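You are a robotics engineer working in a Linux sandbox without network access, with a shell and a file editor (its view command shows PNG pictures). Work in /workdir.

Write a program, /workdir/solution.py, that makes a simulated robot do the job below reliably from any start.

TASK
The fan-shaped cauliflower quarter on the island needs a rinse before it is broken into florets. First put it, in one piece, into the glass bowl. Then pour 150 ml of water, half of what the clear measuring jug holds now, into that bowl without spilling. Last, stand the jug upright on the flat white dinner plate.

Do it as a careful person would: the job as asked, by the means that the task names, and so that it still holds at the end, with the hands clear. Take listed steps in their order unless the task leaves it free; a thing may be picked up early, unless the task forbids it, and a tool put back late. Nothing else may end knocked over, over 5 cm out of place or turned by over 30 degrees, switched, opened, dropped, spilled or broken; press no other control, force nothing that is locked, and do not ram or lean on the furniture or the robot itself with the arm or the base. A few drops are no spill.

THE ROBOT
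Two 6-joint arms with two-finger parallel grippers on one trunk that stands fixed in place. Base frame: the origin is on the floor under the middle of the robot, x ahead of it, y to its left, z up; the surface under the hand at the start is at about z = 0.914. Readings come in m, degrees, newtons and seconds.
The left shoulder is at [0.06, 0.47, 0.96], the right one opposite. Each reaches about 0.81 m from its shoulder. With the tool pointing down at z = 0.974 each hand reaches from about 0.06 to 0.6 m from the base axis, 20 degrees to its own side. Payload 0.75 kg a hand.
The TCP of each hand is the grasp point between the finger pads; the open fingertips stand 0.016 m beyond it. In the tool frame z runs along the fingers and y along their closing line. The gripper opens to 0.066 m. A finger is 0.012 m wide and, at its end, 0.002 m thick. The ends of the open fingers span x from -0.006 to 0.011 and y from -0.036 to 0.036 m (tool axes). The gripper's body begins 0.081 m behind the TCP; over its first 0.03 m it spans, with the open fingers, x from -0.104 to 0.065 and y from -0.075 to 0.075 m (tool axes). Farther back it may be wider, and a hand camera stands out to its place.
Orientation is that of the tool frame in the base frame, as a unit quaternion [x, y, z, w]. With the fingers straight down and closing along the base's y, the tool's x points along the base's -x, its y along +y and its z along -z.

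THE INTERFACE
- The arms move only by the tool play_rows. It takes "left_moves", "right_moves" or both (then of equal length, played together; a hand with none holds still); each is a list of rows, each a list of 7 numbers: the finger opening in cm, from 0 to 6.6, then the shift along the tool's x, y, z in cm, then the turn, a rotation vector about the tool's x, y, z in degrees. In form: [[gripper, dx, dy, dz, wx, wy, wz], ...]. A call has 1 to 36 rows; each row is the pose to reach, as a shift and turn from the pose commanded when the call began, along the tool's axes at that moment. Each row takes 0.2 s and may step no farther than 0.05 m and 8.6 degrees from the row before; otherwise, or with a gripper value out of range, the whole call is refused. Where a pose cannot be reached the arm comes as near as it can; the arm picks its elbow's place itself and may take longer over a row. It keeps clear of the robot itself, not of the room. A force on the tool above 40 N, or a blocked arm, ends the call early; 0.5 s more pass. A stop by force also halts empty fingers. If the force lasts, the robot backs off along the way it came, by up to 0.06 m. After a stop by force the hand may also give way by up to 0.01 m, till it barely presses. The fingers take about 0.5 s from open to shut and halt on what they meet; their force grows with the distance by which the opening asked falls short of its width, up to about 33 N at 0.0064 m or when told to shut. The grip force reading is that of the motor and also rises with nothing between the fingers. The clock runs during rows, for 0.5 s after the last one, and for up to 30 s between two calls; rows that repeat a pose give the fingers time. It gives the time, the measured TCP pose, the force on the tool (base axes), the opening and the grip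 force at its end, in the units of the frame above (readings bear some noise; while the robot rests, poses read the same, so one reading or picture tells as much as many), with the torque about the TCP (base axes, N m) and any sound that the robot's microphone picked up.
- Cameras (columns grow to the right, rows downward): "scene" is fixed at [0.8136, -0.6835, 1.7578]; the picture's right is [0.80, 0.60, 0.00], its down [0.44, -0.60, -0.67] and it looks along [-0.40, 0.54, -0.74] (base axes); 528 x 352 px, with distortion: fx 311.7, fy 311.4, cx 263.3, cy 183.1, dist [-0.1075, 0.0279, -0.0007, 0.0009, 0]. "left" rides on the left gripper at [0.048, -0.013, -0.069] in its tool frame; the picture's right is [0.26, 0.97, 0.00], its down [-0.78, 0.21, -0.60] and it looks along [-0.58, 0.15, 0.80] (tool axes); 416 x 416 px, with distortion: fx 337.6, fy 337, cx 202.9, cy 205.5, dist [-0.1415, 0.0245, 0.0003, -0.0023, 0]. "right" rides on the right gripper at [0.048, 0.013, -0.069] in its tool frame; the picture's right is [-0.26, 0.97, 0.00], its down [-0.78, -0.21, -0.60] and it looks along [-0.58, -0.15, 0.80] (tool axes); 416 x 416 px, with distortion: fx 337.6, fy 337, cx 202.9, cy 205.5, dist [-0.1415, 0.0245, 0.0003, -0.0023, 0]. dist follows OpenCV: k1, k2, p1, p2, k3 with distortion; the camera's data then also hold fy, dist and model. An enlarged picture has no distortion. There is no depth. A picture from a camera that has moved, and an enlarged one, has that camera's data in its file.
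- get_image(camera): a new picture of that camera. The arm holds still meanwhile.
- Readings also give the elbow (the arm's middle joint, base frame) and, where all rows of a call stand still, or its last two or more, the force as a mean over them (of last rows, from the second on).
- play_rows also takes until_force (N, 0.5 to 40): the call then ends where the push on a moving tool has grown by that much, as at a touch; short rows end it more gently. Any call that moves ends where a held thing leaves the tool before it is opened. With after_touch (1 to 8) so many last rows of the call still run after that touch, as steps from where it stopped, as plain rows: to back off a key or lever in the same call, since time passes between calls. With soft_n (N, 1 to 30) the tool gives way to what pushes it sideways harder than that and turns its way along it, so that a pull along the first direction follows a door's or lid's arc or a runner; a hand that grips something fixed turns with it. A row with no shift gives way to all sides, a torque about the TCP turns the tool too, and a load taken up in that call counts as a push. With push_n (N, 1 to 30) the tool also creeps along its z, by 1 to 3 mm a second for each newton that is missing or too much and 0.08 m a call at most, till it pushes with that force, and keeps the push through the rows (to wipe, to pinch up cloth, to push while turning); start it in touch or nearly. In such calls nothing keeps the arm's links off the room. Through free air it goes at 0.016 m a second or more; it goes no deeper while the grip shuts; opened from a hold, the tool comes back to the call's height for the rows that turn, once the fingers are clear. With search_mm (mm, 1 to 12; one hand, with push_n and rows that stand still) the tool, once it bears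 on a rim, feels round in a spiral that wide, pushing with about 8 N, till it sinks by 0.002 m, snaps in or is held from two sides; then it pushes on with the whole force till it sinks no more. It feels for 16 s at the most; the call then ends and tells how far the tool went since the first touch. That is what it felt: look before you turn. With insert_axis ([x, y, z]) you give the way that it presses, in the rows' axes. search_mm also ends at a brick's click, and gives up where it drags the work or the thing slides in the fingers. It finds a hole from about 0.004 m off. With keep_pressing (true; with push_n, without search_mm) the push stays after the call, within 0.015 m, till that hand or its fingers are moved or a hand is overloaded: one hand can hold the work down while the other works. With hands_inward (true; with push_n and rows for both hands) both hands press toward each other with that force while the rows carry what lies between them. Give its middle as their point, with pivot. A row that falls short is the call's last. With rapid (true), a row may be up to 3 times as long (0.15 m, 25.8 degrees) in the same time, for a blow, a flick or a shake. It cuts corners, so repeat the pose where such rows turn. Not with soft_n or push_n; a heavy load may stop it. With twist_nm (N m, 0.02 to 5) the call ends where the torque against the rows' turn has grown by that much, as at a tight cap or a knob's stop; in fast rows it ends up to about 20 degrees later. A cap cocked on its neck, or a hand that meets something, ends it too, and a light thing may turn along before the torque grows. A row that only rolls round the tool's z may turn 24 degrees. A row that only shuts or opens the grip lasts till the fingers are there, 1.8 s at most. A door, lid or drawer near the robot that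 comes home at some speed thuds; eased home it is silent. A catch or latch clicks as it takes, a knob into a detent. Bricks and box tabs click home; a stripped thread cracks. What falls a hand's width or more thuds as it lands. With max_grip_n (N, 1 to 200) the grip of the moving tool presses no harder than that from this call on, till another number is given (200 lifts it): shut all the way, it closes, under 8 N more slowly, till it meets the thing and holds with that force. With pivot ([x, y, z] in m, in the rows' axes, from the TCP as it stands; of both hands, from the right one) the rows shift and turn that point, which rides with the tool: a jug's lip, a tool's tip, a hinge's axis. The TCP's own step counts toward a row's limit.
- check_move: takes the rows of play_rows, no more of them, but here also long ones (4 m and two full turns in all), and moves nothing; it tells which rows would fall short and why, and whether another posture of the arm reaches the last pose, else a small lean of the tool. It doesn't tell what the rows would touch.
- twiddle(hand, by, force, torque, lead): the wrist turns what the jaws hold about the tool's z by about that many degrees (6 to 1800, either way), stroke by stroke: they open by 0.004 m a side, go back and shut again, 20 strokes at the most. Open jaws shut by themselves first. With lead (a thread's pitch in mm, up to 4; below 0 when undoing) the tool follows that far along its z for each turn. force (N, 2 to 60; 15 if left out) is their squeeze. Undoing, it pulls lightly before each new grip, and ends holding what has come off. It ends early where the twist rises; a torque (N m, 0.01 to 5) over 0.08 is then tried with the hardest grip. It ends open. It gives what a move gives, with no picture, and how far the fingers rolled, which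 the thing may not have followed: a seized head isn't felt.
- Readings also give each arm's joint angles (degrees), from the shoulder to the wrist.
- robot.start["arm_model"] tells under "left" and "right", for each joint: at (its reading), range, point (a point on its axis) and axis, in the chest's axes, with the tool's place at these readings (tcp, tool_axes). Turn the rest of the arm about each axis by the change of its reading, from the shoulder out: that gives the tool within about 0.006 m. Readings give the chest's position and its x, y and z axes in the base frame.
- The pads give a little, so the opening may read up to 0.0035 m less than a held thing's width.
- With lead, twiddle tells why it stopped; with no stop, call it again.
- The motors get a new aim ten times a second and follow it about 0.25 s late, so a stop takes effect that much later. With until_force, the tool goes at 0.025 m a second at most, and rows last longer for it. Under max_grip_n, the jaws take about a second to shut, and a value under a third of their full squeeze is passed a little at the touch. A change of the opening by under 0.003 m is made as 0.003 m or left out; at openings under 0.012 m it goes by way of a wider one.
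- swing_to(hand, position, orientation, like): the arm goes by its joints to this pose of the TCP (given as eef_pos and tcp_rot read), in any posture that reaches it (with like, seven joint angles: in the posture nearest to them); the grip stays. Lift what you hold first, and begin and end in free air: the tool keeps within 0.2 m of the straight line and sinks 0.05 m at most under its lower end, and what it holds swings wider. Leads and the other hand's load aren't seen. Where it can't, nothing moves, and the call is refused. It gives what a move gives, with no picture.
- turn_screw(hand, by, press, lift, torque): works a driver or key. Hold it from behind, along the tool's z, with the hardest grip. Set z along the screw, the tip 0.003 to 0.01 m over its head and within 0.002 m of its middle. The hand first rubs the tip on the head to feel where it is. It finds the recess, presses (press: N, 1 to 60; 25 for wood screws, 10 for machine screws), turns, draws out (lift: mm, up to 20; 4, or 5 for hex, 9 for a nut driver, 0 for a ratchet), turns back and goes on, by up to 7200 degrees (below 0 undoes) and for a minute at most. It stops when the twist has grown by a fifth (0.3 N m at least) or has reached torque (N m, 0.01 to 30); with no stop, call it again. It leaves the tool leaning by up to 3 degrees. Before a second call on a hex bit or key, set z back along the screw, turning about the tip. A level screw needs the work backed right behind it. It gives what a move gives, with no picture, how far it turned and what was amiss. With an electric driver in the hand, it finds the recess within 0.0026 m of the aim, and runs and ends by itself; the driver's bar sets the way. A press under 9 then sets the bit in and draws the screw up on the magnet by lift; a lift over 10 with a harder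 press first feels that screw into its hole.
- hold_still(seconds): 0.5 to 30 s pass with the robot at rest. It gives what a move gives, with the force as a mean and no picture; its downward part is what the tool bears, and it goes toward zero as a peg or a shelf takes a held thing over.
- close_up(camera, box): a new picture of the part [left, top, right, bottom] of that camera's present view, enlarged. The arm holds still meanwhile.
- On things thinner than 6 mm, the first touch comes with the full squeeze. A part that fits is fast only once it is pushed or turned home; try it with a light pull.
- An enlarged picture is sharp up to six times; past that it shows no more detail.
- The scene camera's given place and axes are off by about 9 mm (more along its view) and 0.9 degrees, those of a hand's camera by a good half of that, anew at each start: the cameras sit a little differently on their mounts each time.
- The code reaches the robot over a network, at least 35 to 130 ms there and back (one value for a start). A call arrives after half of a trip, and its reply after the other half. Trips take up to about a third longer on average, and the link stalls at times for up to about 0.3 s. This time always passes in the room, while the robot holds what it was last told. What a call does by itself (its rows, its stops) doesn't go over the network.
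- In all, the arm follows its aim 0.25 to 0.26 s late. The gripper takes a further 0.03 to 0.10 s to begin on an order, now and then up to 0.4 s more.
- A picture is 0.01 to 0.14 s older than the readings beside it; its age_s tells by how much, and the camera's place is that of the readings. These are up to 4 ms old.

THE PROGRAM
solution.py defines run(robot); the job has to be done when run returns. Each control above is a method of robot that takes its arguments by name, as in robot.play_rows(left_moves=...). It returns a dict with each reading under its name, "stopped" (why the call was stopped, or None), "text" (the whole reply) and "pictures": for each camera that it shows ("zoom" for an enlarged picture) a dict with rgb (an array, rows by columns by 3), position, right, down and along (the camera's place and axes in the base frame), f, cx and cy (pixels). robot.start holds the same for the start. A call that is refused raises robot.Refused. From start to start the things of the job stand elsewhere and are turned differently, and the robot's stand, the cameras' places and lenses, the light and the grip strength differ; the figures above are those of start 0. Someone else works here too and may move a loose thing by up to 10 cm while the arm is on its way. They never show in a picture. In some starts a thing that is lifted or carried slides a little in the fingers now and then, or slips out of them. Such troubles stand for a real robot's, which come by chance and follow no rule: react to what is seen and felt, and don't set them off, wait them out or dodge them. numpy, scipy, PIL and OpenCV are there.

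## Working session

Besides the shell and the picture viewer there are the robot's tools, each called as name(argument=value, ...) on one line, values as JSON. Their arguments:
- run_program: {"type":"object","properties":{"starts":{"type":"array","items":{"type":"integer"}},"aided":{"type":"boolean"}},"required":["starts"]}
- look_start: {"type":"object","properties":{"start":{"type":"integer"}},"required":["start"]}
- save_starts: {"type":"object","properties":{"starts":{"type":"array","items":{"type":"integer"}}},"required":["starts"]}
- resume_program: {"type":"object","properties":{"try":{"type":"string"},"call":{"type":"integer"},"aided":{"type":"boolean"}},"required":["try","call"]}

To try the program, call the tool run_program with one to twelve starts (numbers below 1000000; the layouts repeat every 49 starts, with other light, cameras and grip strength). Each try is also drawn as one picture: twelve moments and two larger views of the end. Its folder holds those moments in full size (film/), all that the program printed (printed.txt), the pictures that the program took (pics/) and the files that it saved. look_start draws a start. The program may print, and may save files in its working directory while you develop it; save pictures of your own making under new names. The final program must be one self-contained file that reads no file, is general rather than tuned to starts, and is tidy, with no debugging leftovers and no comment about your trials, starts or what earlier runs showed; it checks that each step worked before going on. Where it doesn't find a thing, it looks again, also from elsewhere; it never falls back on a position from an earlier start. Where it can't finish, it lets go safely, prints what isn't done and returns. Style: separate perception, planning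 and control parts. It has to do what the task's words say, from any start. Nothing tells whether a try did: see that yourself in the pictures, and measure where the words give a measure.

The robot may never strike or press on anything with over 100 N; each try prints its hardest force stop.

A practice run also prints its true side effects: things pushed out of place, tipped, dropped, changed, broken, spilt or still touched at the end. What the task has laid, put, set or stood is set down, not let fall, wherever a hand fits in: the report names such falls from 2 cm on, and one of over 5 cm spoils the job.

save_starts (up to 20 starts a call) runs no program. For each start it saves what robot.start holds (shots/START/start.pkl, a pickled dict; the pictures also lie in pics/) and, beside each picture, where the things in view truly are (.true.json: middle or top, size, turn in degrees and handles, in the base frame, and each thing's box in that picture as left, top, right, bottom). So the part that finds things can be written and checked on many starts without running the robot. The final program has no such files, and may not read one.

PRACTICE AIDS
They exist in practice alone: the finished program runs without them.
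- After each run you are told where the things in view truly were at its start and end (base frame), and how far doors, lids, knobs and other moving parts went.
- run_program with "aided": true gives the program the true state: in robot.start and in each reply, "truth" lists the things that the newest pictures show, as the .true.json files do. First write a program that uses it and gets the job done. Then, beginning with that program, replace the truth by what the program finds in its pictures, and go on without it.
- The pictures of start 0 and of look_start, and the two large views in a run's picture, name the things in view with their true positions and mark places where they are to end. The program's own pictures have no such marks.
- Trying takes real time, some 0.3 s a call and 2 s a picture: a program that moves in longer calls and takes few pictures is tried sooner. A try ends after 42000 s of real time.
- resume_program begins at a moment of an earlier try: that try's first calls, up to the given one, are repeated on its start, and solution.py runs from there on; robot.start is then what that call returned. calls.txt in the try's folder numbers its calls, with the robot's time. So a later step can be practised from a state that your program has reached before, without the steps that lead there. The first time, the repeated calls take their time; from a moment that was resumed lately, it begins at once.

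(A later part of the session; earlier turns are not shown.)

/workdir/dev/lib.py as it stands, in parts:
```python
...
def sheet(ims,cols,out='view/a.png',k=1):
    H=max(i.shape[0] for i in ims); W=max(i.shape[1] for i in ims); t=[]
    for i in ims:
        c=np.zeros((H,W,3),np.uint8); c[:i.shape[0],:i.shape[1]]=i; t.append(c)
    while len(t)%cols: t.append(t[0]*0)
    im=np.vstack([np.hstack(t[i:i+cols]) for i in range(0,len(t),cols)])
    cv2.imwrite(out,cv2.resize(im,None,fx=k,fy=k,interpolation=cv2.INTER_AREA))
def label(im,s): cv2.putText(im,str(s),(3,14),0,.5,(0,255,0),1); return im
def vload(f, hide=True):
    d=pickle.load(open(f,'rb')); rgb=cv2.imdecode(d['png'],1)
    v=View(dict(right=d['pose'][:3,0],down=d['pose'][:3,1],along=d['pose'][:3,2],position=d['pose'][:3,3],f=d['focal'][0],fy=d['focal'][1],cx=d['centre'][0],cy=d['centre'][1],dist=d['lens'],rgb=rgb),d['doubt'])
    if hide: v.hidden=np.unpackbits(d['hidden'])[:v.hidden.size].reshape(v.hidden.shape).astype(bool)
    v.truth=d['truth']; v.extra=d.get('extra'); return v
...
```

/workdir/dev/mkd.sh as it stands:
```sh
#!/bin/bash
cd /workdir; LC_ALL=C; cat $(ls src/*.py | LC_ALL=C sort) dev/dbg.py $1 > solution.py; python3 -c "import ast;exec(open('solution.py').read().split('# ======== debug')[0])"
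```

```bash
cd /workdir; dev/mkd.sh; cat dev/dbg.py; cat dev/t_routes.py
```

```text
# ======== debug hooks (dev only) ========
import time as _time, traceback as _tb, pickle as _pk
_S = {'n': 0, 'truth': None, 'space': None, 'k': 0}
_log = open('log.txt', 'w')
def L(*a, show=False):
    s = ' '.join(str(x) for x in a); _log.write(f"[{_S['n']}] {s}\n"); _log.flush()
    if show: print(f"[{_S['n']}]", s)
def mm(v): return (np.asarray(v) * 1000).round().astype(int).tolist()
def tr(name):
    for t in _S['truth'] or []:
        if name in t['name']: return (t['centre'], t['yaw'], t['tilt'], t['foot_top_z'][0])
def desc(T): return f"{T[:3,3].round(3).tolist()} yaw {yaw_of(T):.0f} tilt {tilt_of(T):.1f}"
def _wrap(cls, name):
    def deco(f):
        old = getattr(cls, name)
        setattr(cls, name, lambda self, *a, **k: f(old, self, *a, **k))
    return deco
@_wrap(Link, 'call')
def _(old, self, control, **a):
    r = old(self, control, **a); _S['n'] += 1
    if r.get('truth'): _S['truth'] = r['truth']
    if 'out of reach' in r.get('text',''): L('SHORT', re.search('out of reach.*', r['text'])[0][45:], show=True)
    if r.get('stopped'): L('STOP', r['stopped'][:200]); 'force' in r['stopped'] or print(_S['n'], r['stopped'][11:60])
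    return r
@_wrap(Cameras, 'view')
def _(old, self, camera, *a):
    v = old(self, camera, *a); v.tag = f"{_S['n']:03d}{camera[0]}"
    _pk.dump(dict(pose=v.pose, focal=v.focal, centre=v.centre, lens=v.lens, doubt=v.doubt, png=cv2.imencode('.png', v.rgb)[1], hidden=np.packbits(v.hidden), truth=_S['truth'], extra={k: (h.pose, h.width, h.joints) for k, h in self.hands.items()}), open(f'v{v.tag}.pkl', 'wb'))
    return v
def _dump(view, shape, T, score):
    if not hasattr(view, 'im') or view.im.shape != view.rgb.shape:
        view.im = view.rgb[:, :, ::-1].copy(); view.im[view.hidden, 0] = 120; view.row = 0
    for c in outline_of(shape, view, T):
        for u, v in np.round(c.seen(view, T)[0]).astype(int):
            if 0 <= u < view.im.shape[1] and 0 <= v < view.im.shape[0]: view.im[v:v + 2, u:u + 2] = (0, 0, 255)
    view.row += 1; cv2.putText(view.im, f'{score:.2f}', (3, 14 + 14 * view.row), 0, .45, (0, 255, 0), 1)
    cv2.imwrite(f'o{view.tag}.jpg', view.im)
_depth = [0]
def _fitter(name, shape_of):
    old = globals()[name]
    def f(view, *a, **k):
        _depth[0] += 1
        try: r = old(view, *a, **k)
        finally: _depth[0] -= 1
        if not _depth[0] and hasattr(view, 'tag'):
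            g = a[0] if name == 'fit_quarter' else a[1]; g = g[0] if isinstance(g, list) else g
            shape = shape_of(a); _dump(view, shape, r[1], r[0]); L('  fit', view.tag, getattr(shape, '__qualname__', '').split('.')[0], f'{r[0]:.2f}', desc(r[1]), 'd', mm((r[1] - g)[:3, 3]), rotvec(r[1] @ inverse(g)).round(1).tolist())
            _pk.dump((name, g, r), open(f'f{view.tag}_{view.row}.pkl', 'wb'))
        return r
    globals()[name] = f
for _n in ('fit_near', 'fit_around', 'fit_jug', 'nudge'): _fitter(_n, lambda a: a[0])
_fitter('fit_quarter', lambda a: Quarter.outline)
_shj = sight_held_jug
def sight_held_jug(view, g, *a):
    _depth[0] += 1
    try: r = _shj(view, g, *a)
    finally: _depth[0] -= 1
    _dump(view, Jug.with_shore(Jug.level(r.volume)), r.pose, r.score); _pk.dump(('held', g, (r.score, r.pose), view.pose, a), open(f'f{view.tag}_{view.row}.pkl', 'wb')); L('  level', view.tag, f'{r.score:.2f} {r.water_score:.2f} {r.volume:.0f} ml'); return r
@_wrap(Water, 'note')
def _(old, self, left):
    old(self, left); L(f'  water {left:.0f} goal {self.goal:.0f}'); _S.setdefault('ml', []).append(('' if _S['space'].holder else 't') + f'{left:.0f}')
_pl = paleness
def paleness(*a):
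    r = _pl(*a); L('  pale', round(r, 2)); return r
def _step(cls, name, show=False):
    @_wrap(cls, name)
    def _(old, self, *a, **k):
        L(name, '...'); _S['space'] = self if isinstance(self, Workspace) else self.space
        if name != 'let_go': _S['trace'] = {'prop_up': 'quarter', 'set_down': 'jug'}.get(name)
        try: r = old(self, *a, **k)
        except Setback as e: L(name, 'SETBACK', str(e)[:120], show=False); raise
        sp = self if isinstance(self, Workspace) else self.space; h = sp.holder or getattr(self, 'hand', None)
        L(name, 'ok', f"t={sp.link.readings['time']:.0f}", '' if h is None else f"w={h.width} g={h.reading('grip_force')} err={mm((h.pose - h.goal)[:3, 3])} F={np.linalg.norm(h.reading('contact_force')):.0f} q={h.joints.round().tolist()}", r if isinstance(r, (float, bool, np.bool_)) else '', tr('quarter' if cls is QuarterJob else 'jug'), show=show)
        return r
for _n in ('step', 'done', 'prop_up', 'pinch', 'bring_over_bowl', 'lower', 'move_into_bowl', 'recover'): _step(QuarterJob, _n)
for _n in ('step', 'done', 'take', 'turn', 'lift', 'carry', 'close_in', 'tilt', 'set_down', 'let_go', 'recover'): _step(JugJob, _n)
_step(Workspace, 'survey')
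@_wrap(JugJob, 'plan')
def _(old, self, *a):
    c = old(self, *a); L('plan', c.grip.arm.side, 'handle' if c.grip.carries else 'rim', c.side, desc(c.path[-1]), 'h', round(c.path[1][2, 3] - TABLE, 2)); return c
@_wrap(Water, 'next_tilt')
def _(old, self):
    r = old(self); L(f'left {self.left:.0f} goal {self.goal:.0f} next {r:.1f}'); return r
@_wrap(Link, 'call')
def _(old, self, control, **a):
    r = old(self, control, **a)
    if control == 'hold_still' and a['seconds'] > 3: L('  still', tr('jug'))
    elif control == 'play_rows' and _S.get('trace'):
        h = _S['space'].hands['left' if 'left_moves' in a else 'right']; L('   >', tr(_S['trace']), 'err', mm((h.pose - h.goal)[:3, 3]))
    return r
@_wrap(QuarterJob, 'choose_hand')
def _(old, self, Q, m):
    r = old(self, Q, m); L('choose', m.__name__, r[0].side, round(gap(r[1], getattr(m, 'STRAIGHT', r[1]))[1])); return r
@_wrap(JugJob, 'adjust')
def _(old, self, seen, point, limit):
    sp = self.space; exp = self.hand.pose @ inverse(self.held); s0 = sp.cameras.scene_shift.copy(); r = old(self, seen, point, limit); J = self.hand.pose @ inverse(self.held); ref = Bowl if np.any(point) else Plate
    e = ''
    if _S['truth']:
        t, b = tr('jug'), tr('bowl' if ref is Bowl else 'plate')
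        e = f"err {mm(apply(J, (.012, 0, .072)) - sp.things[ref][:3, 3] * (1, 1, 0) - t[0] + np.multiply(b[0], (1, 1, 0)))} z seen/fk {mm([apply(T, (.012, 0, .072))[2] - t[0][2] for T in (seen.pose, exp)])} yaw {wrap(yaw_of(seen.pose) - t[1]):.0f} tilt {tilt_of(seen.pose):.1f}/{t[2]}"
    L('  REL', f"{seen.score:.2f} slid {(self.slid+self.misread*(ref is Bowl))*1000:.0f} {e} chg {rotvec(inverse(exp) @ seen.pose).round(1).tolist()} shift {mm(sp.cameras.scene_shift - s0)[:2]} w {self.hand.width}")
    return r
@_wrap(JugJob, 'shut_at')
def _(old, self, tool, *a):
    r = old(self, tool, *a); L('  width', r, 'at', mm(self.hand.pose[:3, 3]), tr('jug')); return r
_data = open('data.pkl', 'wb')
@_wrap(Hand, 'check')
def _(old, self, reply):
    _pk.dump(dict(n=_S['n'], side=self.side, aim=self.aim, goal=self.goal, pose=self.pose, q=self.joints, f=self.reading('contact_force'), m=self.reading('wrist_torque'), w=self.width, g=self.reading('grip_force'), held=_S['space'].holder is self, stop=reply['stopped'], text=reply['text'], trail=self.trail, truth=_S['truth']), _data); _data.flush()
    return old(self, reply)
_run = run
def run(robot):
    _S['truth'] = robot.start.get('truth')
    try: _run(robot); _end()
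    except Exception: L(_tb.format_exc()); L(_tb.format_exc().strip().split('\n')[-1][:150], show=True)
def _end():
    sp = _S['space']; sp.locate(Jug); sp.gauge(); print('ml', *_S.get('ml', []), f'goal {sp.water.goal:.0f}')
@_wrap(JugJob, 'inspect')
def _(old, self, hand, carry):
    r = old(self, hand, carry); t = tr('jug')
    if t: L('  inspect err', mm((self.space.things[Jug][:3, 3] - t[0] + .012 * heading(t[1]))[:2]), round(wrap(yaw_of(self.space.things[Jug]) - t[1])), 'from', mm(apply(inverse(r @ carry.grip.tool), hand.pose[:3, 3])), round(gap(r @ carry.grip.tool, hand.pose)[1]), t)
    return r
exec(open('dev/lib.py').read())
import time
st=shot(0); arms=[Arm(h,st) for h in('left','right')]; grips=list(Grip.every(arms)); rng=np.random.default_rng(int(sys.argv[1]))
for s in range(49):
    t=truth(s); q=t['quarter']['centre']; j=t['jug']
    W={Bowl:standing(t['bowl']['centre']),Plate:standing(t['plate']['centre']),Block:standing((q[0]+.291,q[1]-.53)),Jug:standing(np.array(j['centre'])-.012*heading(j['yaw']),j['yaw'])}
    tab=np.float32([(q[0]-.235,q[1]+.12),(q[0]-.235,-1),(1.2,-1),(1.2,q[1]+.12)])
    if sys.argv[1]!='0':
        for _ in range(99):
            k=[Bowl,Plate,Jug][rng.integers(3)]; V=dict(W); V[k]=turned(shifted(W[k],heading(rng.uniform(0,360))*rng.uniform(.05,.1)),Z*rng.uniform(-30,30),W[k][:3,3])
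            if clearance(placed_balls([V[Jug]],Jug.BALLS),without(V,Jug))>.01 and V[k][0,3]>q[0]-.235+.06 and level_distance(V[Plate][:3,3],V[Block][:3,3])>.34: W=V; break
    t0=time.time(); R=JugRoutes(grips,[g.price for g in grips],W,tab,W[Jug],np.array(shot(s)['pictures']['scene']['position'])); C=R.chain(True)
    o=[f"{c.grip.arm.side[0]}{'' if c.grip.carries else 'rim'}{'' if c.side is None else 'P'}{yaw_of(c.path[-1]):.0f}{'^' if c.path[1][2,3]>TABLE+.1 else ''}" +(f"({c.grip.arm.solve([J@c.grip.tool for J in c.path+([] if c.side is None else pouring(c.grip.arm,W[Bowl],c.side,R.TILTS))])[2].min()*1000:.0f})" if c.grip.carries else '') for c in C] if C else ['NONE']
    if sys.argv[1]=='0' or not C or time.time()-t0>4: print(s,f'{R.before[0]:.1f}',*o,f'{time.time()-t0:.0f}s',end=' | ',flush=True)
```

```bash
cd /workdir; python3 dev/t_routes.py 0
```

```text
0 4.5 r-133(77) lP-135(66) l-178(121) r180(242) 1s | 1 5.7 lrim141 r-150(103) lP-135(162) l-150(162) r-150(129) 1s | 2 6.8 rrim-24 r-135(106) lP-135(71) l-150(148) r-165(180) 1s | 3 4.4 rrim-154 lP-135(90) l180(108) r180(295) 1s | 4 3.8 rP-45(81) r-45(126) 1s | 5 4.5 rrim107 rP165(61) r90(124) 1s | 6 4.0 r180(132) lP-135(127) l180(127) r180(235) 1s | 7 4.3 rrim-157 lP-135(108) l180(108) r180(295) 1s | 8 5.6 rrim128 r-165(122) lP-135(112) l-165(135) r-165(135) 1s | 9 5.1 r-150(151) lP-135(103) l-150(103) r-165(173) 1s | 10 6.8 rrim-39 r-120(83) lP-135(71) l180(156) r180(146) 1s | 11 3.1 rP165(62) r150(141) 1s | 12 6.8 rrim-65 rrim-140 lP-135(59) l180(108) r180(295) 1s | 13 4.6 rrim-142 lP-135(115) l-135(131) r-165(122) 1s | 14 6.6 rrim-147 lP-135(61) l180(112) r180(126) 1s | 15 3.8 r180(115) lP-135(161) l180(165) r180(204) 1s | 16 7.1 rrim-52 rP-45(44) r-45(111) 1s | 17 5.7 lrim-83 lrim-128 lP-120(127) l-165(144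) r-165(118) 1s | 18 5.8 r-115(108) rrim-145 lP-135(98) l-165(160) r-165(122) 1s | 19 4.6 rrim119 r179(136) lP-135(117) l-165(187) r180(133) 1s | 20 4.2 rrim129 rP165^(72) r165(161) 1s | 21 4.9 r-120(89) lP-135(72) l180(156) r180(211) 1s | 22 3.8 r180(192) lP-135(161) l180(165) r180(204) 1s | 23 3.5 rP-60(61) r-60(150) 1s | 24 2.8 lP-120(90) l180(95) r180(115) 1s | 25 3.7 lP75^(99) l90^(99) rrim135 r120(125) 1s | 26 4.2 rrim90 lP105^(72) l90^(64) r90(97) 1s | 27 4.4 rrim120 r180(113) lP-135(102) l180(121) r180(172) 1s | 28 6.3 r-150(184) lP-150(59) l-150(59) r165(184) 1s | 29 4.3 rP165(52) r165(97) 1s | 30 3.7 r180(132) lP-120(127) l180(127) r180(140) 1s | 31 5.5 rrim-53 rrim-143 lP-135(97) l-150(135) r-165(200) 1s | 32 7.3 lrim-26 r-116(84) lrim-131 lP-135(100) l-176(168) r180(157) 1s | 33 4.5 lrim-109 lP-120(91) l180(157) r180(193) 1s | 34 7.7 rrim-34 r-120(89) lP-135(78) l-135(125) r-165(124) 1s | 35 5.2 r-135(95) lP-135(86) l-150(129) r165(201) 1s | 36 3.4 lP-120(63) l-150(157) r-165(130) 1s | 37 3.9 r-165(135) lP-135(112) l-165(135) r-165(135) 1s | 38 5.5 lrim-48 lrim-123 lP-120(126) l177(127) r180(135) 1s | 39 4.4 rrim-135 lP-135(117) l180(196) r180(227) 1s | 40 4.1 r180(284) lP-150(144) l180(144) r180(294) 1s | 41 13.9 rrim120 r-165(54) lP-135(112) l-165(135) r-165(123) 1s | 42 4.9 r-120(79) lP-120(70) l-165(101) r180(127) 1s | 43 6.1 r-165(75) lP-135(105) l-165(105) r-165(157) 1s | 44 3.6 lP-135(128) l-150(134) r-165(157) 1s | 45 5.3 rrim-26 r-120(86) lP-135(77) l180(161) r180(210) 1s | 46 5.0 r-120(76) lP-135(74) l-165(125) r-165(146) 1s | 47 3.9 r177(140) lP-135(102) l177(109) r180(140) 1s | 48 6.4 lrim-42 r-120(68) lP-120(80) l-165(101) r-165(144) 1s | 
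```

run_program(starts=[78,79,80,82,83,84,85,86,87,88,89,91])

```text
start 78: the program ran to its end; ended at 552 s after 456 calls; force stops 0; side effects: jug is still touched; jug was dropped, not set down; picture: runs/049_start78/film.png
truly, at the start (base frame, m): cored cauliflower quarter middle [0.456, 0.281, 0.976], turned -90.0 degrees; glass bowl middle [0.409, 0.115, 0.961], turned -90.0 degrees; measuring jug middle [0.27, -0.122, 0.986], turned 104.0 degrees; dinner plate middle [0.36, -0.37, 0.926], turned -90.0 degrees; cauliflower floret middle [0.43, 0.331, 0.968], turned -90.0 degrees; cauliflower floret middle [0.415, 0.306, 0.947], turned -90.0 degrees; cauliflower floret middle [0.46, 0.316, 0.947], turned -90.0 degrees; cauliflower floret middle [0.419, 0.266, 0.943], turned -90.0 degrees; cauliflower floret middle [0.437, 0.247, 0.954], turned -90.0 degrees; cauliflower floret middle [0.485, 0.263, 0.968], turned -90.0 degrees
truly, at the end (base frame, m): cored cauliflower quarter middle [0.418, 0.108, 0.975], turned -98.0 degrees; glass bowl middle [0.409, 0.115, 0.961], turned -90.0 degrees; measuring jug middle [0.124, 0.207, 0.905], turned 113.0 degrees; dinner plate middle [0.36, -0.37, 0.926], turned -90.0 degrees; cauliflower floret middle [0.396, 0.145, 1.013], turned -98.0 degrees; cauliflower floret middle [0.414, 0.153, 0.978], turned -98.0 degrees; cauliflower floret middle [0.372, 0.137, 0.988], turned -98.0 degrees; cauliflower crumb middle [0.654, -0.327, 0.994], turned -90.0 degrees; cauliflower floret middle [0.37, 0.111, 0.957], turned -98.0 degrees; cauliflower floret middle [0.389, 0.094, 0.944], turned -98.0 degrees
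Setback: the fingers missed the handle.
Setback: the fingers missed the handle.
Setback: the jug has slid in the fingers and needs a new hold.
160 row 8 (right hand): the held thing left the tool;
Setback: no way was found to move the jug.
Setback: no way was found to move the jug.
Setback: no way was found to move the jug.
Setback: no way was found to move the jug.
Setback: no way was found to move the jug.
Setback: no way was found to move the jug.
Setback: no way was found to move the jug.
Setback: no way was found to move the jug.
Not done: the portion is not poured and the jug is not on the plate.
ml t296 t293 t301 t302 t302 t302 301 goal 151

start 79: the program ran to its end; ended at 553 s after 330 calls; force stops 0; side effects: none; picture: runs/049_start79/film.png
truly, at the start (base frame, m): cored cauliflower quarter middle [0.606, 0.431, 0.976], turned -90.0 degrees; glass bowl middle [0.559, 0.265, 0.961], turned -90.0 degrees; measuring jug middle [0.47, 0.015, 0.986], turned 166.0 degrees; dinner plate middle [0.51, -0.22, 0.926], turned -90.0 degrees; cauliflower leaf middle [0.569, 0.385, 0.943], turned -90.0 degrees; cauliflower floret middle [0.587, 0.397, 0.954], turned -90.0 degrees
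truly, at the end (base frame, m): glass bowl middle [0.559, 0.265, 0.961], turned -90.0 degrees; measuring jug middle [0.495, -0.219, 0.993], turned 178.0 degrees; dinner plate middle [0.51, -0.22, 0.926], turned -90.0 degrees; cauliflower floret middle [0.542, 0.29, 1.013], turned -87.0 degrees; cauliflower floret middle [0.521, 0.281, 0.986], turned -87.0 degrees; cauliflower floret middle [0.546, 0.244, 0.94], turned -87.0 degrees
ml t305 t308 t311 t311 t310 t309 301 285 203 171 154 t167 goal 159

start 80: the program ran to its end; ended at 487 s after 295 calls; force stops 0; side effects: none; picture: runs/049_start80/film.png
truly, at the start (base frame, m): cored cauliflower quarter middle [0.506, 0.331, 0.976], turned -90.0 degrees; glass bowl middle [0.418, 0.154, 0.961], turned 176.0 degrees; measuring jug middle [0.374, -0.061, 0.986], turned 7.0 degrees; dinner plate middle [0.368, -0.318, 0.926], turned -86.0 degrees; cauliflower floret middle [0.48, 0.381, 0.968], turned -90.0 degrees; cauliflower floret middle [0.465, 0.356, 0.947], turned -90.0 degrees; cauliflower floret middle [0.469, 0.316, 0.943], turned -90.0 degrees; cauliflower floret middle [0.487, 0.297, 0.954], turned -90.0 degrees; cauliflower floret middle [0.535, 0.313, 0.968], turned -90.0 degrees
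truly, at the end (base frame, m): glass bowl middle [0.418, 0.154, 0.961], turned 176.0 degrees; measuring jug middle [0.354, -0.323, 0.993], turned -164.0 degrees; dinner plate middle [0.368, -0.318, 0.926], turned -86.0 degrees; cauliflower floret middle [0.407, 0.172, 1.011], turned -86.0 degrees; cauliflower floret middle [0.388, 0.164, 0.983], turned -86.0 degrees
ml t307 t307 t307 t306 t307 t307 312 235 178 159 t154 goal 157

start 82: the program ran to its end; ended at 513 s after 423 calls; force stops 0; side effects: jug tipped; spilled 146 ml or g; jug was dropped, not set down; something was spilt; picture: runs/049_start82/film.png
truly, at the start (base frame, m): cored cauliflower quarter middle [0.506, 0.431, 0.976], turned -90.0 degrees; glass bowl middle [0.459, 0.265, 0.961], turned -90.0 degrees; measuring jug middle [0.384, 0.049, 0.986], turned -19.0 degrees; dinner plate middle [0.41, -0.22, 0.926], turned -90.0 degrees; cauliflower floret middle [0.487, 0.397, 0.954], turned -90.0 degrees; cauliflower floret middle [0.469, 0.416, 0.943], turned -90.0 degrees; cauliflower floret middle [0.535, 0.413, 0.968], turned -90.0 degrees; cauliflower floret middle [0.465, 0.456, 0.947], turned -90.0 degrees; cauliflower floret middle [0.48, 0.481, 0.968], turned -90.0 degrees; cauliflower floret middle [0.525, 0.429, 0.942], turned -90.0 degrees; cauliflower floret middle [0.51, 0.466, 0.947], turned -90.0 degrees
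truly, at the end (base frame, m): cored cauliflower quarter middle [0.472, 0.253, 0.971], turned -99.0 degrees; glass bowl middle [0.459, 0.265, 0.961], turned -90.0 degrees; measuring jug middle [0.344, -0.021, 0.965], turned -31.0 degrees; dinner plate middle [0.41, -0.22, 0.926], turned -90.0 degrees; cauliflower floret middle [0.449, 0.283, 1.015], turned -99.0 degrees; cauliflower floret middle [0.425, 0.279, 0.989], turned -99.0 degrees; cauliflower floret middle [0.423, 0.258, 0.954], turned -99.0 degrees; cauliflower floret middle [0.467, 0.298, 0.981], turned -99.0 degrees; cauliflower floret middle [0.442, 0.243, 0.939], turned -99.0 degrees; cauliflower floret middle [0.475, 0.282, 0.945], turned -99.0 degrees; cauliflower floret middle [0.493, 0.256, 0.944], turned -99.0 degrees
169 row 7 (left hand): the held thing left the tool; 
Setback: stopped in row 7 (left hand): the held thing left the tool; the commanded pose is now the measured one.
Setback: no way was found to move the jug.
Setback: no way was found to move the jug.
Setback: no way was found to move the jug.
Setback: no way was found to move the jug.
Setback: no way was found to move the jug.
Setback: no way was found to move the jug.
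Setback: no way was found to move the jug.
Setback: no way was found to move the jug.
Setback: no way was found to move the jug.
Not done: the portion is not poured and the jug is not on the plate.
ml t294 t292 t293 t293 308 282 169 goal 143

start 83: the program ran to its end; ended at 452 s after 294 calls; force stops 0; side effects: none; picture: runs/049_start83/film.png
truly, at the start (base frame, m): cored cauliflower quarter middle [0.506, 0.381, 0.976], turned -90.0 degrees; glass bowl middle [0.454, 0.195, 0.961], turned 89.0 degrees; measuring jug middle [0.482, -0.004, 0.986], turned -4.0 degrees; dinner plate middle [0.368, -0.28, 0.926], turned -180.0 degrees; cauliflower leaf middle [0.469, 0.335, 0.943], turned -90.0 degrees; cauliflower floret middle [0.487, 0.347, 0.954], turned -90.0 degrees; cauliflower floret middle [0.469, 0.366, 0.943], turned -90.0 degrees; cauliflower floret middle [0.465, 0.406, 0.947], turned -90.0 degrees; cauliflower floret middle [0.535, 0.363, 0.968], turned -90.0 degrees; cauliflower floret middle [0.48, 0.431, 0.968], turned -90.0 degrees; cauliflower floret middle [0.525, 0.379, 0.942], turned -90.0 degrees
truly, at the end (base frame, m): cored cauliflower quarter middle [0.465, 0.188, 0.975], turned -92.0 degrees; glass bowl middle [0.454, 0.195, 0.961], turned 89.0 degrees; measuring jug middle [0.355, -0.282, 0.993], turned -166.0 degrees; dinner plate middle [0.368, -0.28, 0.926], turned -180.0 degrees; cauliflower floret middle [0.439, 0.223, 1.012], turned -92.0 degrees; cauliflower floret middle [0.417, 0.214, 0.986], turned -92.0 degrees; cauliflower floret middle [0.459, 0.233, 0.979], turned -92.0 degrees; cauliflower floret middle [0.439, 0.173, 0.942], turned -92.0 degrees; cauliflower floret middle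 [0.47, 0.214, 0.946], turned -92.0 degrees; cauliflower floret middle [0.488, 0.188, 0.948], turned -92.0 degrees
ml t303 t306 t307 t308 t307 t307 t309 t310 298 214 160 t154 goal 157

start 84: the program ran to its end; ended at 571 s after 373 calls; force stops 0; side effects: none; picture: runs/049_start84/film.png
truly, at the start (base frame, m): cored cauliflower quarter middle [0.506, 0.331, 0.976], turned -90.0 degrees; glass bowl middle [0.425, 0.151, 0.961], turned 174.0 degrees; measuring jug middle [0.501, -0.132, 0.986], turned -105.0 degrees; dinner plate middle [0.367, -0.409, 0.926], turned 3.0 degrees; cauliflower floret middle [0.48, 0.381, 0.968], turned -90.0 degrees; cauliflower floret middle [0.465, 0.356, 0.947], turned -90.0 degrees; cauliflower floret middle [0.51, 0.366, 0.947], turned -90.0 degrees; cauliflower floret middle [0.469, 0.316, 0.943], turned -90.0 degrees; cauliflower floret middle [0.487, 0.297, 0.954], turned -90.0 degrees; cauliflower floret middle [0.525, 0.329, 0.942], turned -90.0 degrees; cauliflower floret middle [0.535, 0.313, 0.968], turned -90.0 degrees
truly, at the end (base frame, m): glass bowl middle [0.425, 0.151, 0.961], turned 174.0 degrees; measuring jug middle [0.354, -0.415, 0.993], turned 175.0 degrees; dinner plate middle [0.367, -0.409, 0.926], turned 3.0 degrees; cauliflower floret middle [0.408, 0.175, 1.013], turned -88.0 degrees; cauliflower floret middle [0.427, 0.188, 0.98], turned -88.0 degrees; cauliflower floret middle [0.386, 0.166, 0.986], turned -88.0 degrees; cauliflower floret middle [0.439, 0.172, 0.946], turned -88.0 degrees
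Setback: the jug has slid in the fingers and needs a new hold.
ml t301 t301 t298 t298 t298 t299 308 t300 t298 t299 t299 302 227 169 141 t145 goal 149

start 85: the program ran to its end; ended at 348 s after 221 calls; force stops 0; side effects: none; picture: runs/049_start85/film.png
truly, at the start (base frame, m): cored cauliflower quarter middle [0.506, 0.431, 0.976], turned -90.0 degrees; glass bowl middle [0.459, 0.265, 0.961], turned -90.0 degrees; measuring jug middle [0.349, 0.018, 0.986], turned -106.0 degrees; dinner plate middle [0.365, -0.322, 0.926], turned 89.0 degrees; cauliflower leaf middle [0.469, 0.385, 0.943], turned -90.0 degrees; cauliflower floret middle [0.487, 0.397, 0.954], turned -90.0 degrees; cauliflower floret middle [0.469, 0.416, 0.943], turned -90.0 degrees; cauliflower floret middle [0.465, 0.456, 0.947], turned -90.0 degrees; cauliflower floret middle [0.535, 0.413, 0.968], turned -90.0 degrees; cauliflower floret middle [0.48, 0.481, 0.968], turned -90.0 degrees; cauliflower floret middle [0.525, 0.429, 0.942], turned -90.0 degrees; cauliflower floret middle [0.51, 0.466, 0.947], turned -90.0 degrees
truly, at the end (base frame, m): cored cauliflower quarter middle [0.477, 0.25, 0.975], turned -89.0 degrees; glass bowl middle [0.459, 0.265, 0.961], turned -90.0 degrees; measuring jug middle [0.369, -0.299, 0.993], turned -167.0 degrees; dinner plate middle [0.365, -0.322, 0.926], turned 89.0 degrees; cauliflower floret middle [0.449, 0.283, 1.012], turned -89.0 degrees; cauliflower floret middle [0.47, 0.295, 0.98], turned -89.0 degrees; cauliflower floret middle [0.483, 0.276, 0.947], turned -89.0 degrees; cauliflower floret middle [0.502, 0.251, 0.95], turned -89.0 degrees
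ml t304 t304 307 207 180 166 155 t153 goal 154

start 86: the program ran to its end; ended at 568 s after 351 calls; force stops 0; side effects: none; picture: runs/049_start86/film.png
truly, at the start (base frame, m): cored cauliflower quarter middle [0.606, 0.331, 0.976], turned -90.0 degrees; glass bowl middle [0.559, 0.165, 0.961], turned -90.0 degrees; measuring jug middle [0.498, -0.064, 0.986], turned 137.0 degrees; dinner plate middle [0.51, -0.32, 0.926], turned -90.0 degrees; cauliflower floret middle [0.58, 0.381, 0.968], turned -90.0 degrees; cauliflower floret middle [0.565, 0.356, 0.947], turned -90.0 degrees; cauliflower floret middle [0.569, 0.316, 0.943], turned -90.0 degrees; cauliflower floret middle [0.587, 0.297, 0.954], turned -90.0 degrees; cauliflower floret middle [0.635, 0.313, 0.968], turned -90.0 degrees
truly, at the end (base frame, m): glass bowl middle [0.559, 0.165, 0.961], turned -90.0 degrees; measuring jug middle [0.505, -0.316, 0.993], turned 178.0 degrees; dinner plate middle [0.51, -0.32, 0.926], turned -90.0 degrees; cauliflower floret middle [0.53, 0.21, 1.007], turned -81.0 degrees; cauliflower floret middle [0.512, 0.194, 0.981], turned -81.0 degrees; cauliflower crumb middle [0.665, -0.34, 0.916], turned -90.0 degrees
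ml t300 t301 t303 t303 312 302 234 172 173 180 127 t79 goal 153

start 87: the program ran to its end; ended at 498 s after 311 calls; force stops 0; side effects: none; picture: runs/049_start87/film.png
truly, at the start (base frame, m): cored cauliflower quarter middle [0.606, 0.431, 0.976], turned -90.0 degrees; glass bowl middle [0.559, 0.265, 0.961], turned -90.0 degrees; measuring jug middle [0.435, 0.055, 0.986], turned -3.0 degrees; dinner plate middle [0.481, -0.206, 0.926], turned -1.0 degrees
truly, at the end (base frame, m): glass bowl middle [0.559, 0.265, 0.961], turned -90.0 degrees; measuring jug middle [0.47, -0.207, 0.993], turned -179.0 degrees; dinner plate middle [0.481, -0.206, 0.926], turned -1.0 degrees
ml t296 t295 t298 t300 t303 t304 297 249 180 152 t148 goal 148

start 88: the program ran to its end; ended at 379 s after 242 calls; force stops 0; side effects: none; picture: runs/049_start88/film.png
truly, at the start (base frame, m): cored cauliflower quarter middle [0.506, 0.381, 0.976], turned -90.0 degrees; glass bowl middle [0.459, 0.215, 0.961], turned -90.0 degrees; measuring jug middle [0.356, -0.026, 0.986], turned -45.0 degrees; dinner plate middle [0.372, -0.285, 0.926], turned 0.0 degrees; cauliflower leaf middle [0.469, 0.335, 0.943], turned -90.0 degrees; cauliflower floret middle [0.487, 0.347, 0.954], turned -90.0 degrees; cauliflower floret middle [0.469, 0.366, 0.943], turned -90.0 degrees; cauliflower floret middle [0.465, 0.406, 0.947], turned -90.0 degrees; cauliflower floret middle [0.535, 0.363, 0.968], turned -90.0 degrees; cauliflower floret middle [0.48, 0.431, 0.968], turned -90.0 degrees; cauliflower floret middle [0.525, 0.379, 0.942], turned -90.0 degrees
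truly, at the end (base frame, m): glass bowl middle [0.459, 0.215, 0.961], turned -90.0 degrees; measuring jug middle [0.358, -0.289, 0.993], turned -165.0 degrees; dinner plate middle [0.372, -0.285, 0.926], turned 0.0 degrees; cauliflower floret middle [0.451, 0.232, 1.012], turned -93.0 degrees; cauliflower floret middle [0.431, 0.227, 0.984], turned -93.0 degrees
ml t307 t308 t308 t308 300 235 174 156 t157 goal 158

start 89: the program ran to its end; ended at 376 s after 249 calls; force stops 0; side effects: none; picture: runs/049_start89/film.png
truly, at the start (base frame, m): cored cauliflower quarter middle [0.456, 0.281, 0.976], turned -90.0 degrees; glass bowl middle [0.446, 0.094, 0.961], turned 87.0 degrees; measuring jug middle [0.334, -0.128, 0.986], turned -168.0 degrees; dinner plate middle [0.36, -0.37, 0.926], turned -90.0 degrees; cauliflower floret middle [0.43, 0.331, 0.968], turned -90.0 degrees; cauliflower floret middle [0.415, 0.306, 0.947], turned -90.0 degrees; cauliflower floret middle [0.46, 0.316, 0.947], turned -90.0 degrees; cauliflower floret middle [0.419, 0.266, 0.943], turned -90.0 degrees; cauliflower floret middle [0.437, 0.247, 0.954], turned -90.0 degrees; cauliflower floret middle [0.485, 0.263, 0.968], turned -90.0 degrees
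truly, at the end (base frame, m): glass bowl middle [0.446, 0.094, 0.961], turned 87.0 degrees; measuring jug middle [0.345, -0.365, 0.993], turned 177.0 degrees; dinner plate middle [0.36, -0.37, 0.926], turned -90.0 degrees; cauliflower floret middle [0.434, 0.11, 1.012], turned -83.0 degrees; cauliflower crumb middle [0.654, -0.327, 0.994], turned -90.0 degrees; cauliflower floret middle [0.455, 0.123, 0.981], turned -83.0 degrees; cauliflower crumb middle [0.615, -0.612, 0.918], turned -90.0 degrees; cauliflower floret middle [0.414, 0.101, 0.984], turned -83.0 degrees
ml t305 t303 t299 t297 309 246 182 156 t140 goal 153

start 91: the program ran to its end; ended at 509 s after 308 calls; force stops 0; side effects: none; picture: runs/049_start91/film.png
truly, at the start (base frame, m): cored cauliflower quarter middle [0.556, 0.381, 0.976], turned -90.0 degrees; glass bowl middle [0.509, 0.215, 0.961], turned -90.0 degrees; measuring jug middle [0.416, -0.125, 0.986], turned -4.0 degrees; dinner plate middle [0.426, -0.365, 0.926], turned 87.0 degrees
truly, at the end (base frame, m): glass bowl middle [0.509, 0.215, 0.961], turned -90.0 degrees; measuring jug middle [0.409, -0.356, 0.993], turned 173.0 degrees; dinner plate middle [0.426, -0.365, 0.926], turned 87.0 degrees; cauliflower crumb middle [0.615, -0.29, 0.916], turned -90.0 degrees
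ml t307 t306 t304 t305 t303 t302 301 236 180 154 t154 goal 154
```

```bash
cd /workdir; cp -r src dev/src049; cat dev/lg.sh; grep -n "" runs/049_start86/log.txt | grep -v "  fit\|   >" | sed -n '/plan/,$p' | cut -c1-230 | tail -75
```

```text
#!/bin/bash
# lg.sh run_start from_call [to_call]
awk -v a=$2 -v b=${3:-9999} '/^\[/{n=substr($1,2)+0; if(n>=a&&n<=b && $0!~/\.\.\.$/ && $0!~/Traceback/) print}' /workdir/runs/$1/log.txt | sed 's/, /,/g; s/  */ /g' | cut -c1-190
155:[200] left 302 goal 153 next 71.7
156:[200] tilt ...
157:[207]   still None
158:[209] tilt ok t=344 w=0.0102 g=22.1 err=[1, 0, 0] F=5 q=[72.0, 18.0, 92.0, -72.0, 37.0, 78.0]  None
161:[213]   level 213s 0.72 0.79 233 ml
164:[217]   level 217s 0.70 0.79 235 ml
165:[217]   water 234 goal 153
166:[217]   REL 0.70 slid -14  chg [3.4, 6.1, 4.6] shift [2, 5] w 0.0102
167:[217] left 234 goal 153 next 75.4
168:[217] tilt ...
169:[224]   still None
170:[226] tilt ok t=376 w=0.0096 g=22.6 err=[-2, -1, -1] F=15 q=[72.0, 18.0, 93.0, -73.0, 36.0, 80.0]  None
173:[230]   level 230s 0.67 0.80 171 ml
176:[234]   level 234s 0.65 0.83 174 ml
177:[234]   water 172 goal 153
178:[234]   REL 0.65 slid -16  chg [4.0, 6.5, 18.6] shift [-1, 3] w 0.0096
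179:[234] left 172 goal 153 next 76.4
180:[234] tilt ...
181:[241]   still None
182:[243] tilt ok t=406 w=0.0096 g=22.0 err=[0, 0, -1] F=5 q=[72.0, 18.0, 93.0, -74.0, 36.0, 80.0]  None
185:[247]   level 247s 0.63 0.84 171 ml
188:[251]   level 251s 0.63 0.85 175 ml
189:[251]   water 173 goal 153
190:[251]   REL 0.63 slid -15  chg [1.4, 5.0, 13.0] shift [-8, 5] w 0.0096
191:[251] left 173 goal 153 next 77.4
192:[251] tilt ...
193:[256]   still None
194:[258] tilt ok t=433 w=0.0093 g=21.7 err=[-1, 0, 0] F=17 q=[72.0, 16.0, 94.0, -72.0, 37.0, 80.0]  None
197:[262]   level 262s 0.61 0.82 179 ml
200:[266]   level 266s 0.62 0.82 180 ml
201:[266]   water 180 goal 153
202:[266]   REL 0.62 slid 1  chg [7.4, 0.4, 14.7] shift [3, -29] w 0.0093
203:[266] left 180 goal 153 next 78.7
204:[266] tilt ...
205:[271]   still None
206:[273] tilt ok t=461 w=0.0093 g=22.0 err=[-1, -1, -2] F=18 q=[74.0, 20.0, 86.0, -68.0, 40.0, 74.0]  None
209:[277]   level 277s 0.73 0.80 126 ml
212:[281]   level 281s 0.71 0.78 128 ml
213:[281]   water 127 goal 153
214:[281]   REL 0.71 slid -7  chg [1.3, 6.0, 3.9] shift [-1, 23] w 0.0093
216:[282] plan left handle None [0.464, 0.008, 0.914] yaw -173 tilt 0.0 h 0.07
217:[282] carry ...
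218:[285] carry ok t=476 w=0.0093 g=21.6 err=[0, 0, 0] F=15 q=[51.0, 9.0, 98.0, 58.0, 20.0, -75.0]  None
219:[285] set_down ...
225:[290] let_go ...
230:[295] let_go ok t=493   None
231:[295] set_down ok t=493   None
232:[295] step ok t=493   None
233:[295] done ...
236:[297] done ok t=493  False None
237:[297] step ...
241:[300] plan right handle None [0.515, -0.302, 0.922] yaw 180 tilt 0.0 h 0.07
242:[300] take ...
245:[304] plan right handle None [0.515, -0.328, 0.922] yaw 180 tilt 0.0 h 0.07
246:[305] close_in ...
248:[307] close_in ok t=506 w=0.0657 g=0.0 err=[0, 2, 2] F=13 q=[35.0, 10.0, 111.0, 76.0, 47.0, -104.0]  None
249:[314]   width 0.0096 at [365, -20, 994] None
250:[318]   width 0.0087 at [364, -13, 994] None
251:[324]   width 0.0096 at [366, -24, 994] None
252:[324] take ok t=530 w=0.0096 g=22.4 err=[1, 0, 0] F=8 q=[41.0, 17.0, 100.0, 75.0, 43.0, -96.0]  None
253:[324] lift ...
254:[328] lift ok t=535 w=0.0099 g=21.6 err=[0, 1, 2] F=11 q=[42.0, 11.0, 95.0, 65.0, 44.0, -84.0]  None
256:[329] plan right handle None [0.516, -0.339, 0.922] yaw 180 tilt 0.0 h 0.07
257:[329] carry ...
258:[332] carry ok t=546 w=0.0099 g=22.4 err=[0, 0, -1] F=14 q=[-8.0, 1.0, 109.0, 62.0, 83.0, -109.0]  None
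259:[332] set_down ...
264:[337]   level 337s 0.70 0.75 79 ml
265:[337]   REL 0.70 slid 18  chg [3.4, -4.9, -1.7] shift [-3, 14] w 0.0099
271:[342] let_go ...
276:[347] let_go ok t=566   None
277:[347] set_down ok t=566   None
278:[347] step ok t=566   None
279:[347] done ...
282:[349] done ok t=566  True None
285:[351]   water 79 goal 153
```

```bash
cd /workdir; cat dev/lib.py; ls runs/049_start86 | tr '\n' ' ' | cut -c1-1500; dev/lg.sh 049_start86 150 200 | grep -v " > " | tail -40
```

```text
import glob, json, pickle, sys
for f in sorted(glob.glob('/workdir/src/[a-y]*.py')): exec(compile(open(f).read(),f,'exec'))
np.set_printoptions(suppress=True,linewidth=170,precision=3)
def load(f):
    p=json.load(open(f[:-4]+'.json')); p={k:(np.array(v) if isinstance(v,list) else v) for k,v in p.items()}; p['rgb']=cv2.imread(f)[:,:,::-1].copy(); return p
def shot(s): return pickle.load(open(f'/workdir/shots/{s}/start.pkl','rb'))
def truth(s): 
    T=json.load(open(f'/workdir/shots/{s%49}/pics/000_scene.true.json'))['things']
    return {k:t for t in T for k in('quarter','bowl','jug','plate') if k in t['name'] and 'white' not in t['name']}
def draw(view,shape,T,im=None,col=(0,0,255),k=1):
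    if im is None: im=cv2.resize(view.rgb[:,:,::-1],None,fx=k,fy=k,interpolation=cv2.INTER_CUBIC)
    for c in outline_of(shape,view,T):
        for p in c.seen(view,T)[0]:
            u,v=np.round((p+.5)*k-.5).astype(int)
            if 0<=u<im.shape[1] and 0<=v<im.shape[0]: im[v:v+2,u:u+2]=col
    return im
def sheet(ims,cols,out='view/a.png',k=1):
    H=max(i.shape[0] for i in ims); W=max(i.shape[1] for i in ims); t=[]
    for i in ims:
        c=np.zeros((H,W,3),np.uint8); c[:i.shape[0],:i.shape[1]]=i; t.append(c)
    while len(t)%cols: t.append(t[0]*0)
    im=np.vstack([np.hstack(t[i:i+cols]) for i in range(0,len(t),cols)])
    cv2.imwrite(out,cv2.resize(im,None,fx=k,fy=k,interpolation=cv2.INTER_AREA))
def label(im,s): cv2.putText(im,str(s),(3,14),0,.5,(0,255,0),1); return im
def vload(f, hide=True):
    d=pickle.load(open(f,'rb')); rgb=cv2.imdecode(d['png'],1)
    v=View(dict(right=d['pose'][:3,0],down=d['pose'][:3,1],along=d['pose'][:3,2],position=d['pose'][:3,3],f=d['focal'][0],fy=d['focal'][1],cx=d['centre'][0],cy=d['centre'][1],dist=d['lens'],rgb=rgb),d['doubt'])
    if hide: v.hidden=np.unpackbits(d['hidden'])[:v.hidden.size].reshape(v.hidden.shape).astype(bool)
    v.truth=d['truth']; v.extra=d.get('extra'); return v
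def data(run):
    f=open(f'/workdir/runs/{run}/data.pkl','rb'); D=[]
    while 1:
        try: D.append(pickle.load(f))
        except EOFError: return D
def jac(arm,q):
    Ts=arm.tool_poses(np.vstack([q,q+np.eye(6)*.01]))
    return np.array([np.r_[(T-Ts[0])[:3,3],np.radians(rotvec(T@inverse(Ts[0])))] for T in Ts[1:]]).T/np.radians(.01)
calls.txt data.pkl f002s_1.pkl f004s_1.pkl f006s_1.pkl f008s_1.pkl f009s_1.pkl f010s_1.pkl f012s_1.pkl f015l_1.pkl f016s_1.pkl f018l_1.pkl f020l_1.pkl f032s_1.pkl f034s_1.pkl f037l_1.pkl f038s_1.pkl f043l_1.pkl f046l_1.pkl f052s_1.pkl f067s_1.pkl f070l_1.pkl f083s_1.pkl f085s_1.pkl f086s_1.pkl f087s_1.pkl f088s_1.pkl f089s_1.pkl f092r_1.pkl f093s_1.pkl f097r_1.pkl f122s_1.pkl f137s_1.pkl f138s_1.pkl f139s_1.pkl f140s_1.pkl f141s_1.pkl f144l_1.pkl f145s_1.pkl f148l_1.pkl f172s_1.pkl f179s_1.pkl f180s_1.pkl f181s_1.pkl f183s_1.pkl f184s_1.pkl f185s_1.pkl f194s_1.pkl f195s_1.pkl f196s_1.pkl f198s_1.pkl f199s_1.pkl f200s_1.pkl f211s_1.pkl f212s_1.pkl f213s_1.pkl f215s_1.pkl f216s_1.pkl f217s_1.pkl f228s_1.pkl f229s_1.pkl f230s_1.pkl f232s_1.pkl f233s_1.pkl f234s_1.pkl f245s_1.pkl f246s_1.pkl f247s_1.pkl f249s_1.pkl f250s_1.pkl f251s_1.pkl f260s_1.pkl f261s_1.pkl f262s_1.pkl f264s_1.pkl f265s_1.pkl f266s_1.pkl f275s_1.pkl f276s_1.pkl f277s_1.pkl f279s_1.pkl f280s_1.pkl f281s_1.pkl f282s_1.pkl f296s_1.pkl f297s_1.pkl f298s_1.pkl f299s_1.pkl f300s_1.pkl f303r_1.pkl f304s_1.pkl f307r_1.pkl f329s_1.pkl f335s_1.pkl f336s_1.pkl f337s_1.pkl f348s_1.pkl f349s_1.pkl f350s_1.pkl f351s_1.pkl film film.png log.txt o002s.jpg o004s.jpg o006s.jpg o008s.jpg o009s.jpg o010s.jpg o012s.jpg o015l.jpg o016s.jpg o018l.jpg o020l.jpg o032s.jpg o034s.jpg o037l.jpg o038s.jpg o043l.jpg o046l.jpg o052s.jpg o067s.jpg o070l.jpg o083s.jpg o085s.jpg o086s.jpg o087s.jpg o088s.jpg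 o089s.jpg o092r.jpg o093s.jpg o09
[158] width 0.0099 at [376,-18,996] None
[163] width 0.0093 at [377,-26,997] None
[168] width 0.0096 at [375,-16,997] None
[168] take ok t=272 w=0.0096 g=22.0 err=[0,0,2] F=8 q=[49.0,18.0,99.0,80.0,24.0,-92.0] None
[171] lift ok t=276 w=0.0109 g=22.0 err=[0,0,0] F=11 q=[50.0,13.0,94.0,58.0,25.0,-69.0] None
[172] fit 172s Bowl 0.62 [0.574,0.168,0.918] yaw -0 tilt 0.5 d [0,0,4] [0.5,0.1,-0.1]
[172] plan left handle 225 [0.417,0.025,0.966] yaw -135 tilt 0.0 h 0.07
[177] carry ok t=286 w=0.0118 g=22.1 err=[1,-1,-1] F=3 q=[71.0,18.0,89.0,-65.0,34.0,77.0] None
[179] fit 179s Bowl 0.62 [0.573,0.168,0.918] yaw 0 tilt 0.5 d [0,0,4] [0.5,0.1,0.2]
[180] fit 180s Bowl 0.62 [0.574,0.168,0.918] yaw -0 tilt 0.6 d [0,0,4] [0.6,0.1,-0.1]
[181] level 181s 0.64 0.74 313 ml
[183] fit 183s Bowl 0.62 [0.574,0.168,0.918] yaw 0 tilt 0.6 d [0,0,4] [0.5,0.1,0.1]
[184] fit 184s Bowl 0.62 [0.573,0.168,0.918] yaw 0 tilt 0.5 d [0,0,4] [0.5,0.1,0.3]
[185] level 185s 0.72 0.76 310 ml
[185] water 312 goal 153
[185] REL 0.72 slid -10 chg [2.8,-7.0,7.0] shift [-6,1] w 0.0118
[185] left 312 goal 153 next 65.1
[190] still None
[192] tilt ok t=313 w=0.0105 g=22.3 err=[-3,0,2] F=14 q=[73.0,19.0,90.0,-70.0,38.0,77.0] None
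[194] fit 194s Bowl 0.62 [0.568,0.169,0.918] yaw 0 tilt 0.6 d [0,0,4] [0.5,0.1,0.1]
[195] fit 195s Bowl 0.62 [0.568,0.169,0.918] yaw 0 tilt 0.6 d [0,0,4] [0.6,0.1,0.1]
[196] level 196s 0.71 0.80 303 ml
[198] fit 198s Bowl 0.62 [0.568,0.169,0.918] yaw 0 tilt 0.6 d [0,0,4] [0.5,0.1,0.1]
[199] fit 199s Bowl 0.62 [0.568,0.168,0.918] yaw 0 tilt 0.6 d [0,0,4] [0.5,0.1,0.1]
[200] level 200s 0.68 0.78 301 ml
[200] water 302 goal 153
[200] REL 0.68 slid -13 chg [3.3,4.3,5.3] shift [3,7] w 0.0105
[200] left 302 goal 153 next 71.7
```

```bash
cd /workdir; cat > /tmp/s.py <<'E'
exec(open('dev/lib.py').read())
r=sys.argv[1]; ims=[]
for t in sys.argv[2:]:
    v=vload(f'runs/{r}/v{t}.pkl'); ims.append(label(v.rgb[:,:,::-1].copy(),t)); ims.append(cv2.imread(f'runs/{r}/o{t}.jpg'))
sheet(ims,4,k=0.85)
E
cp /tmp/s.py dev/s.py; python3 dev/s.py 049_start86 217s 234s 251s 266s 281s 337s
```

```text
(no output)
```

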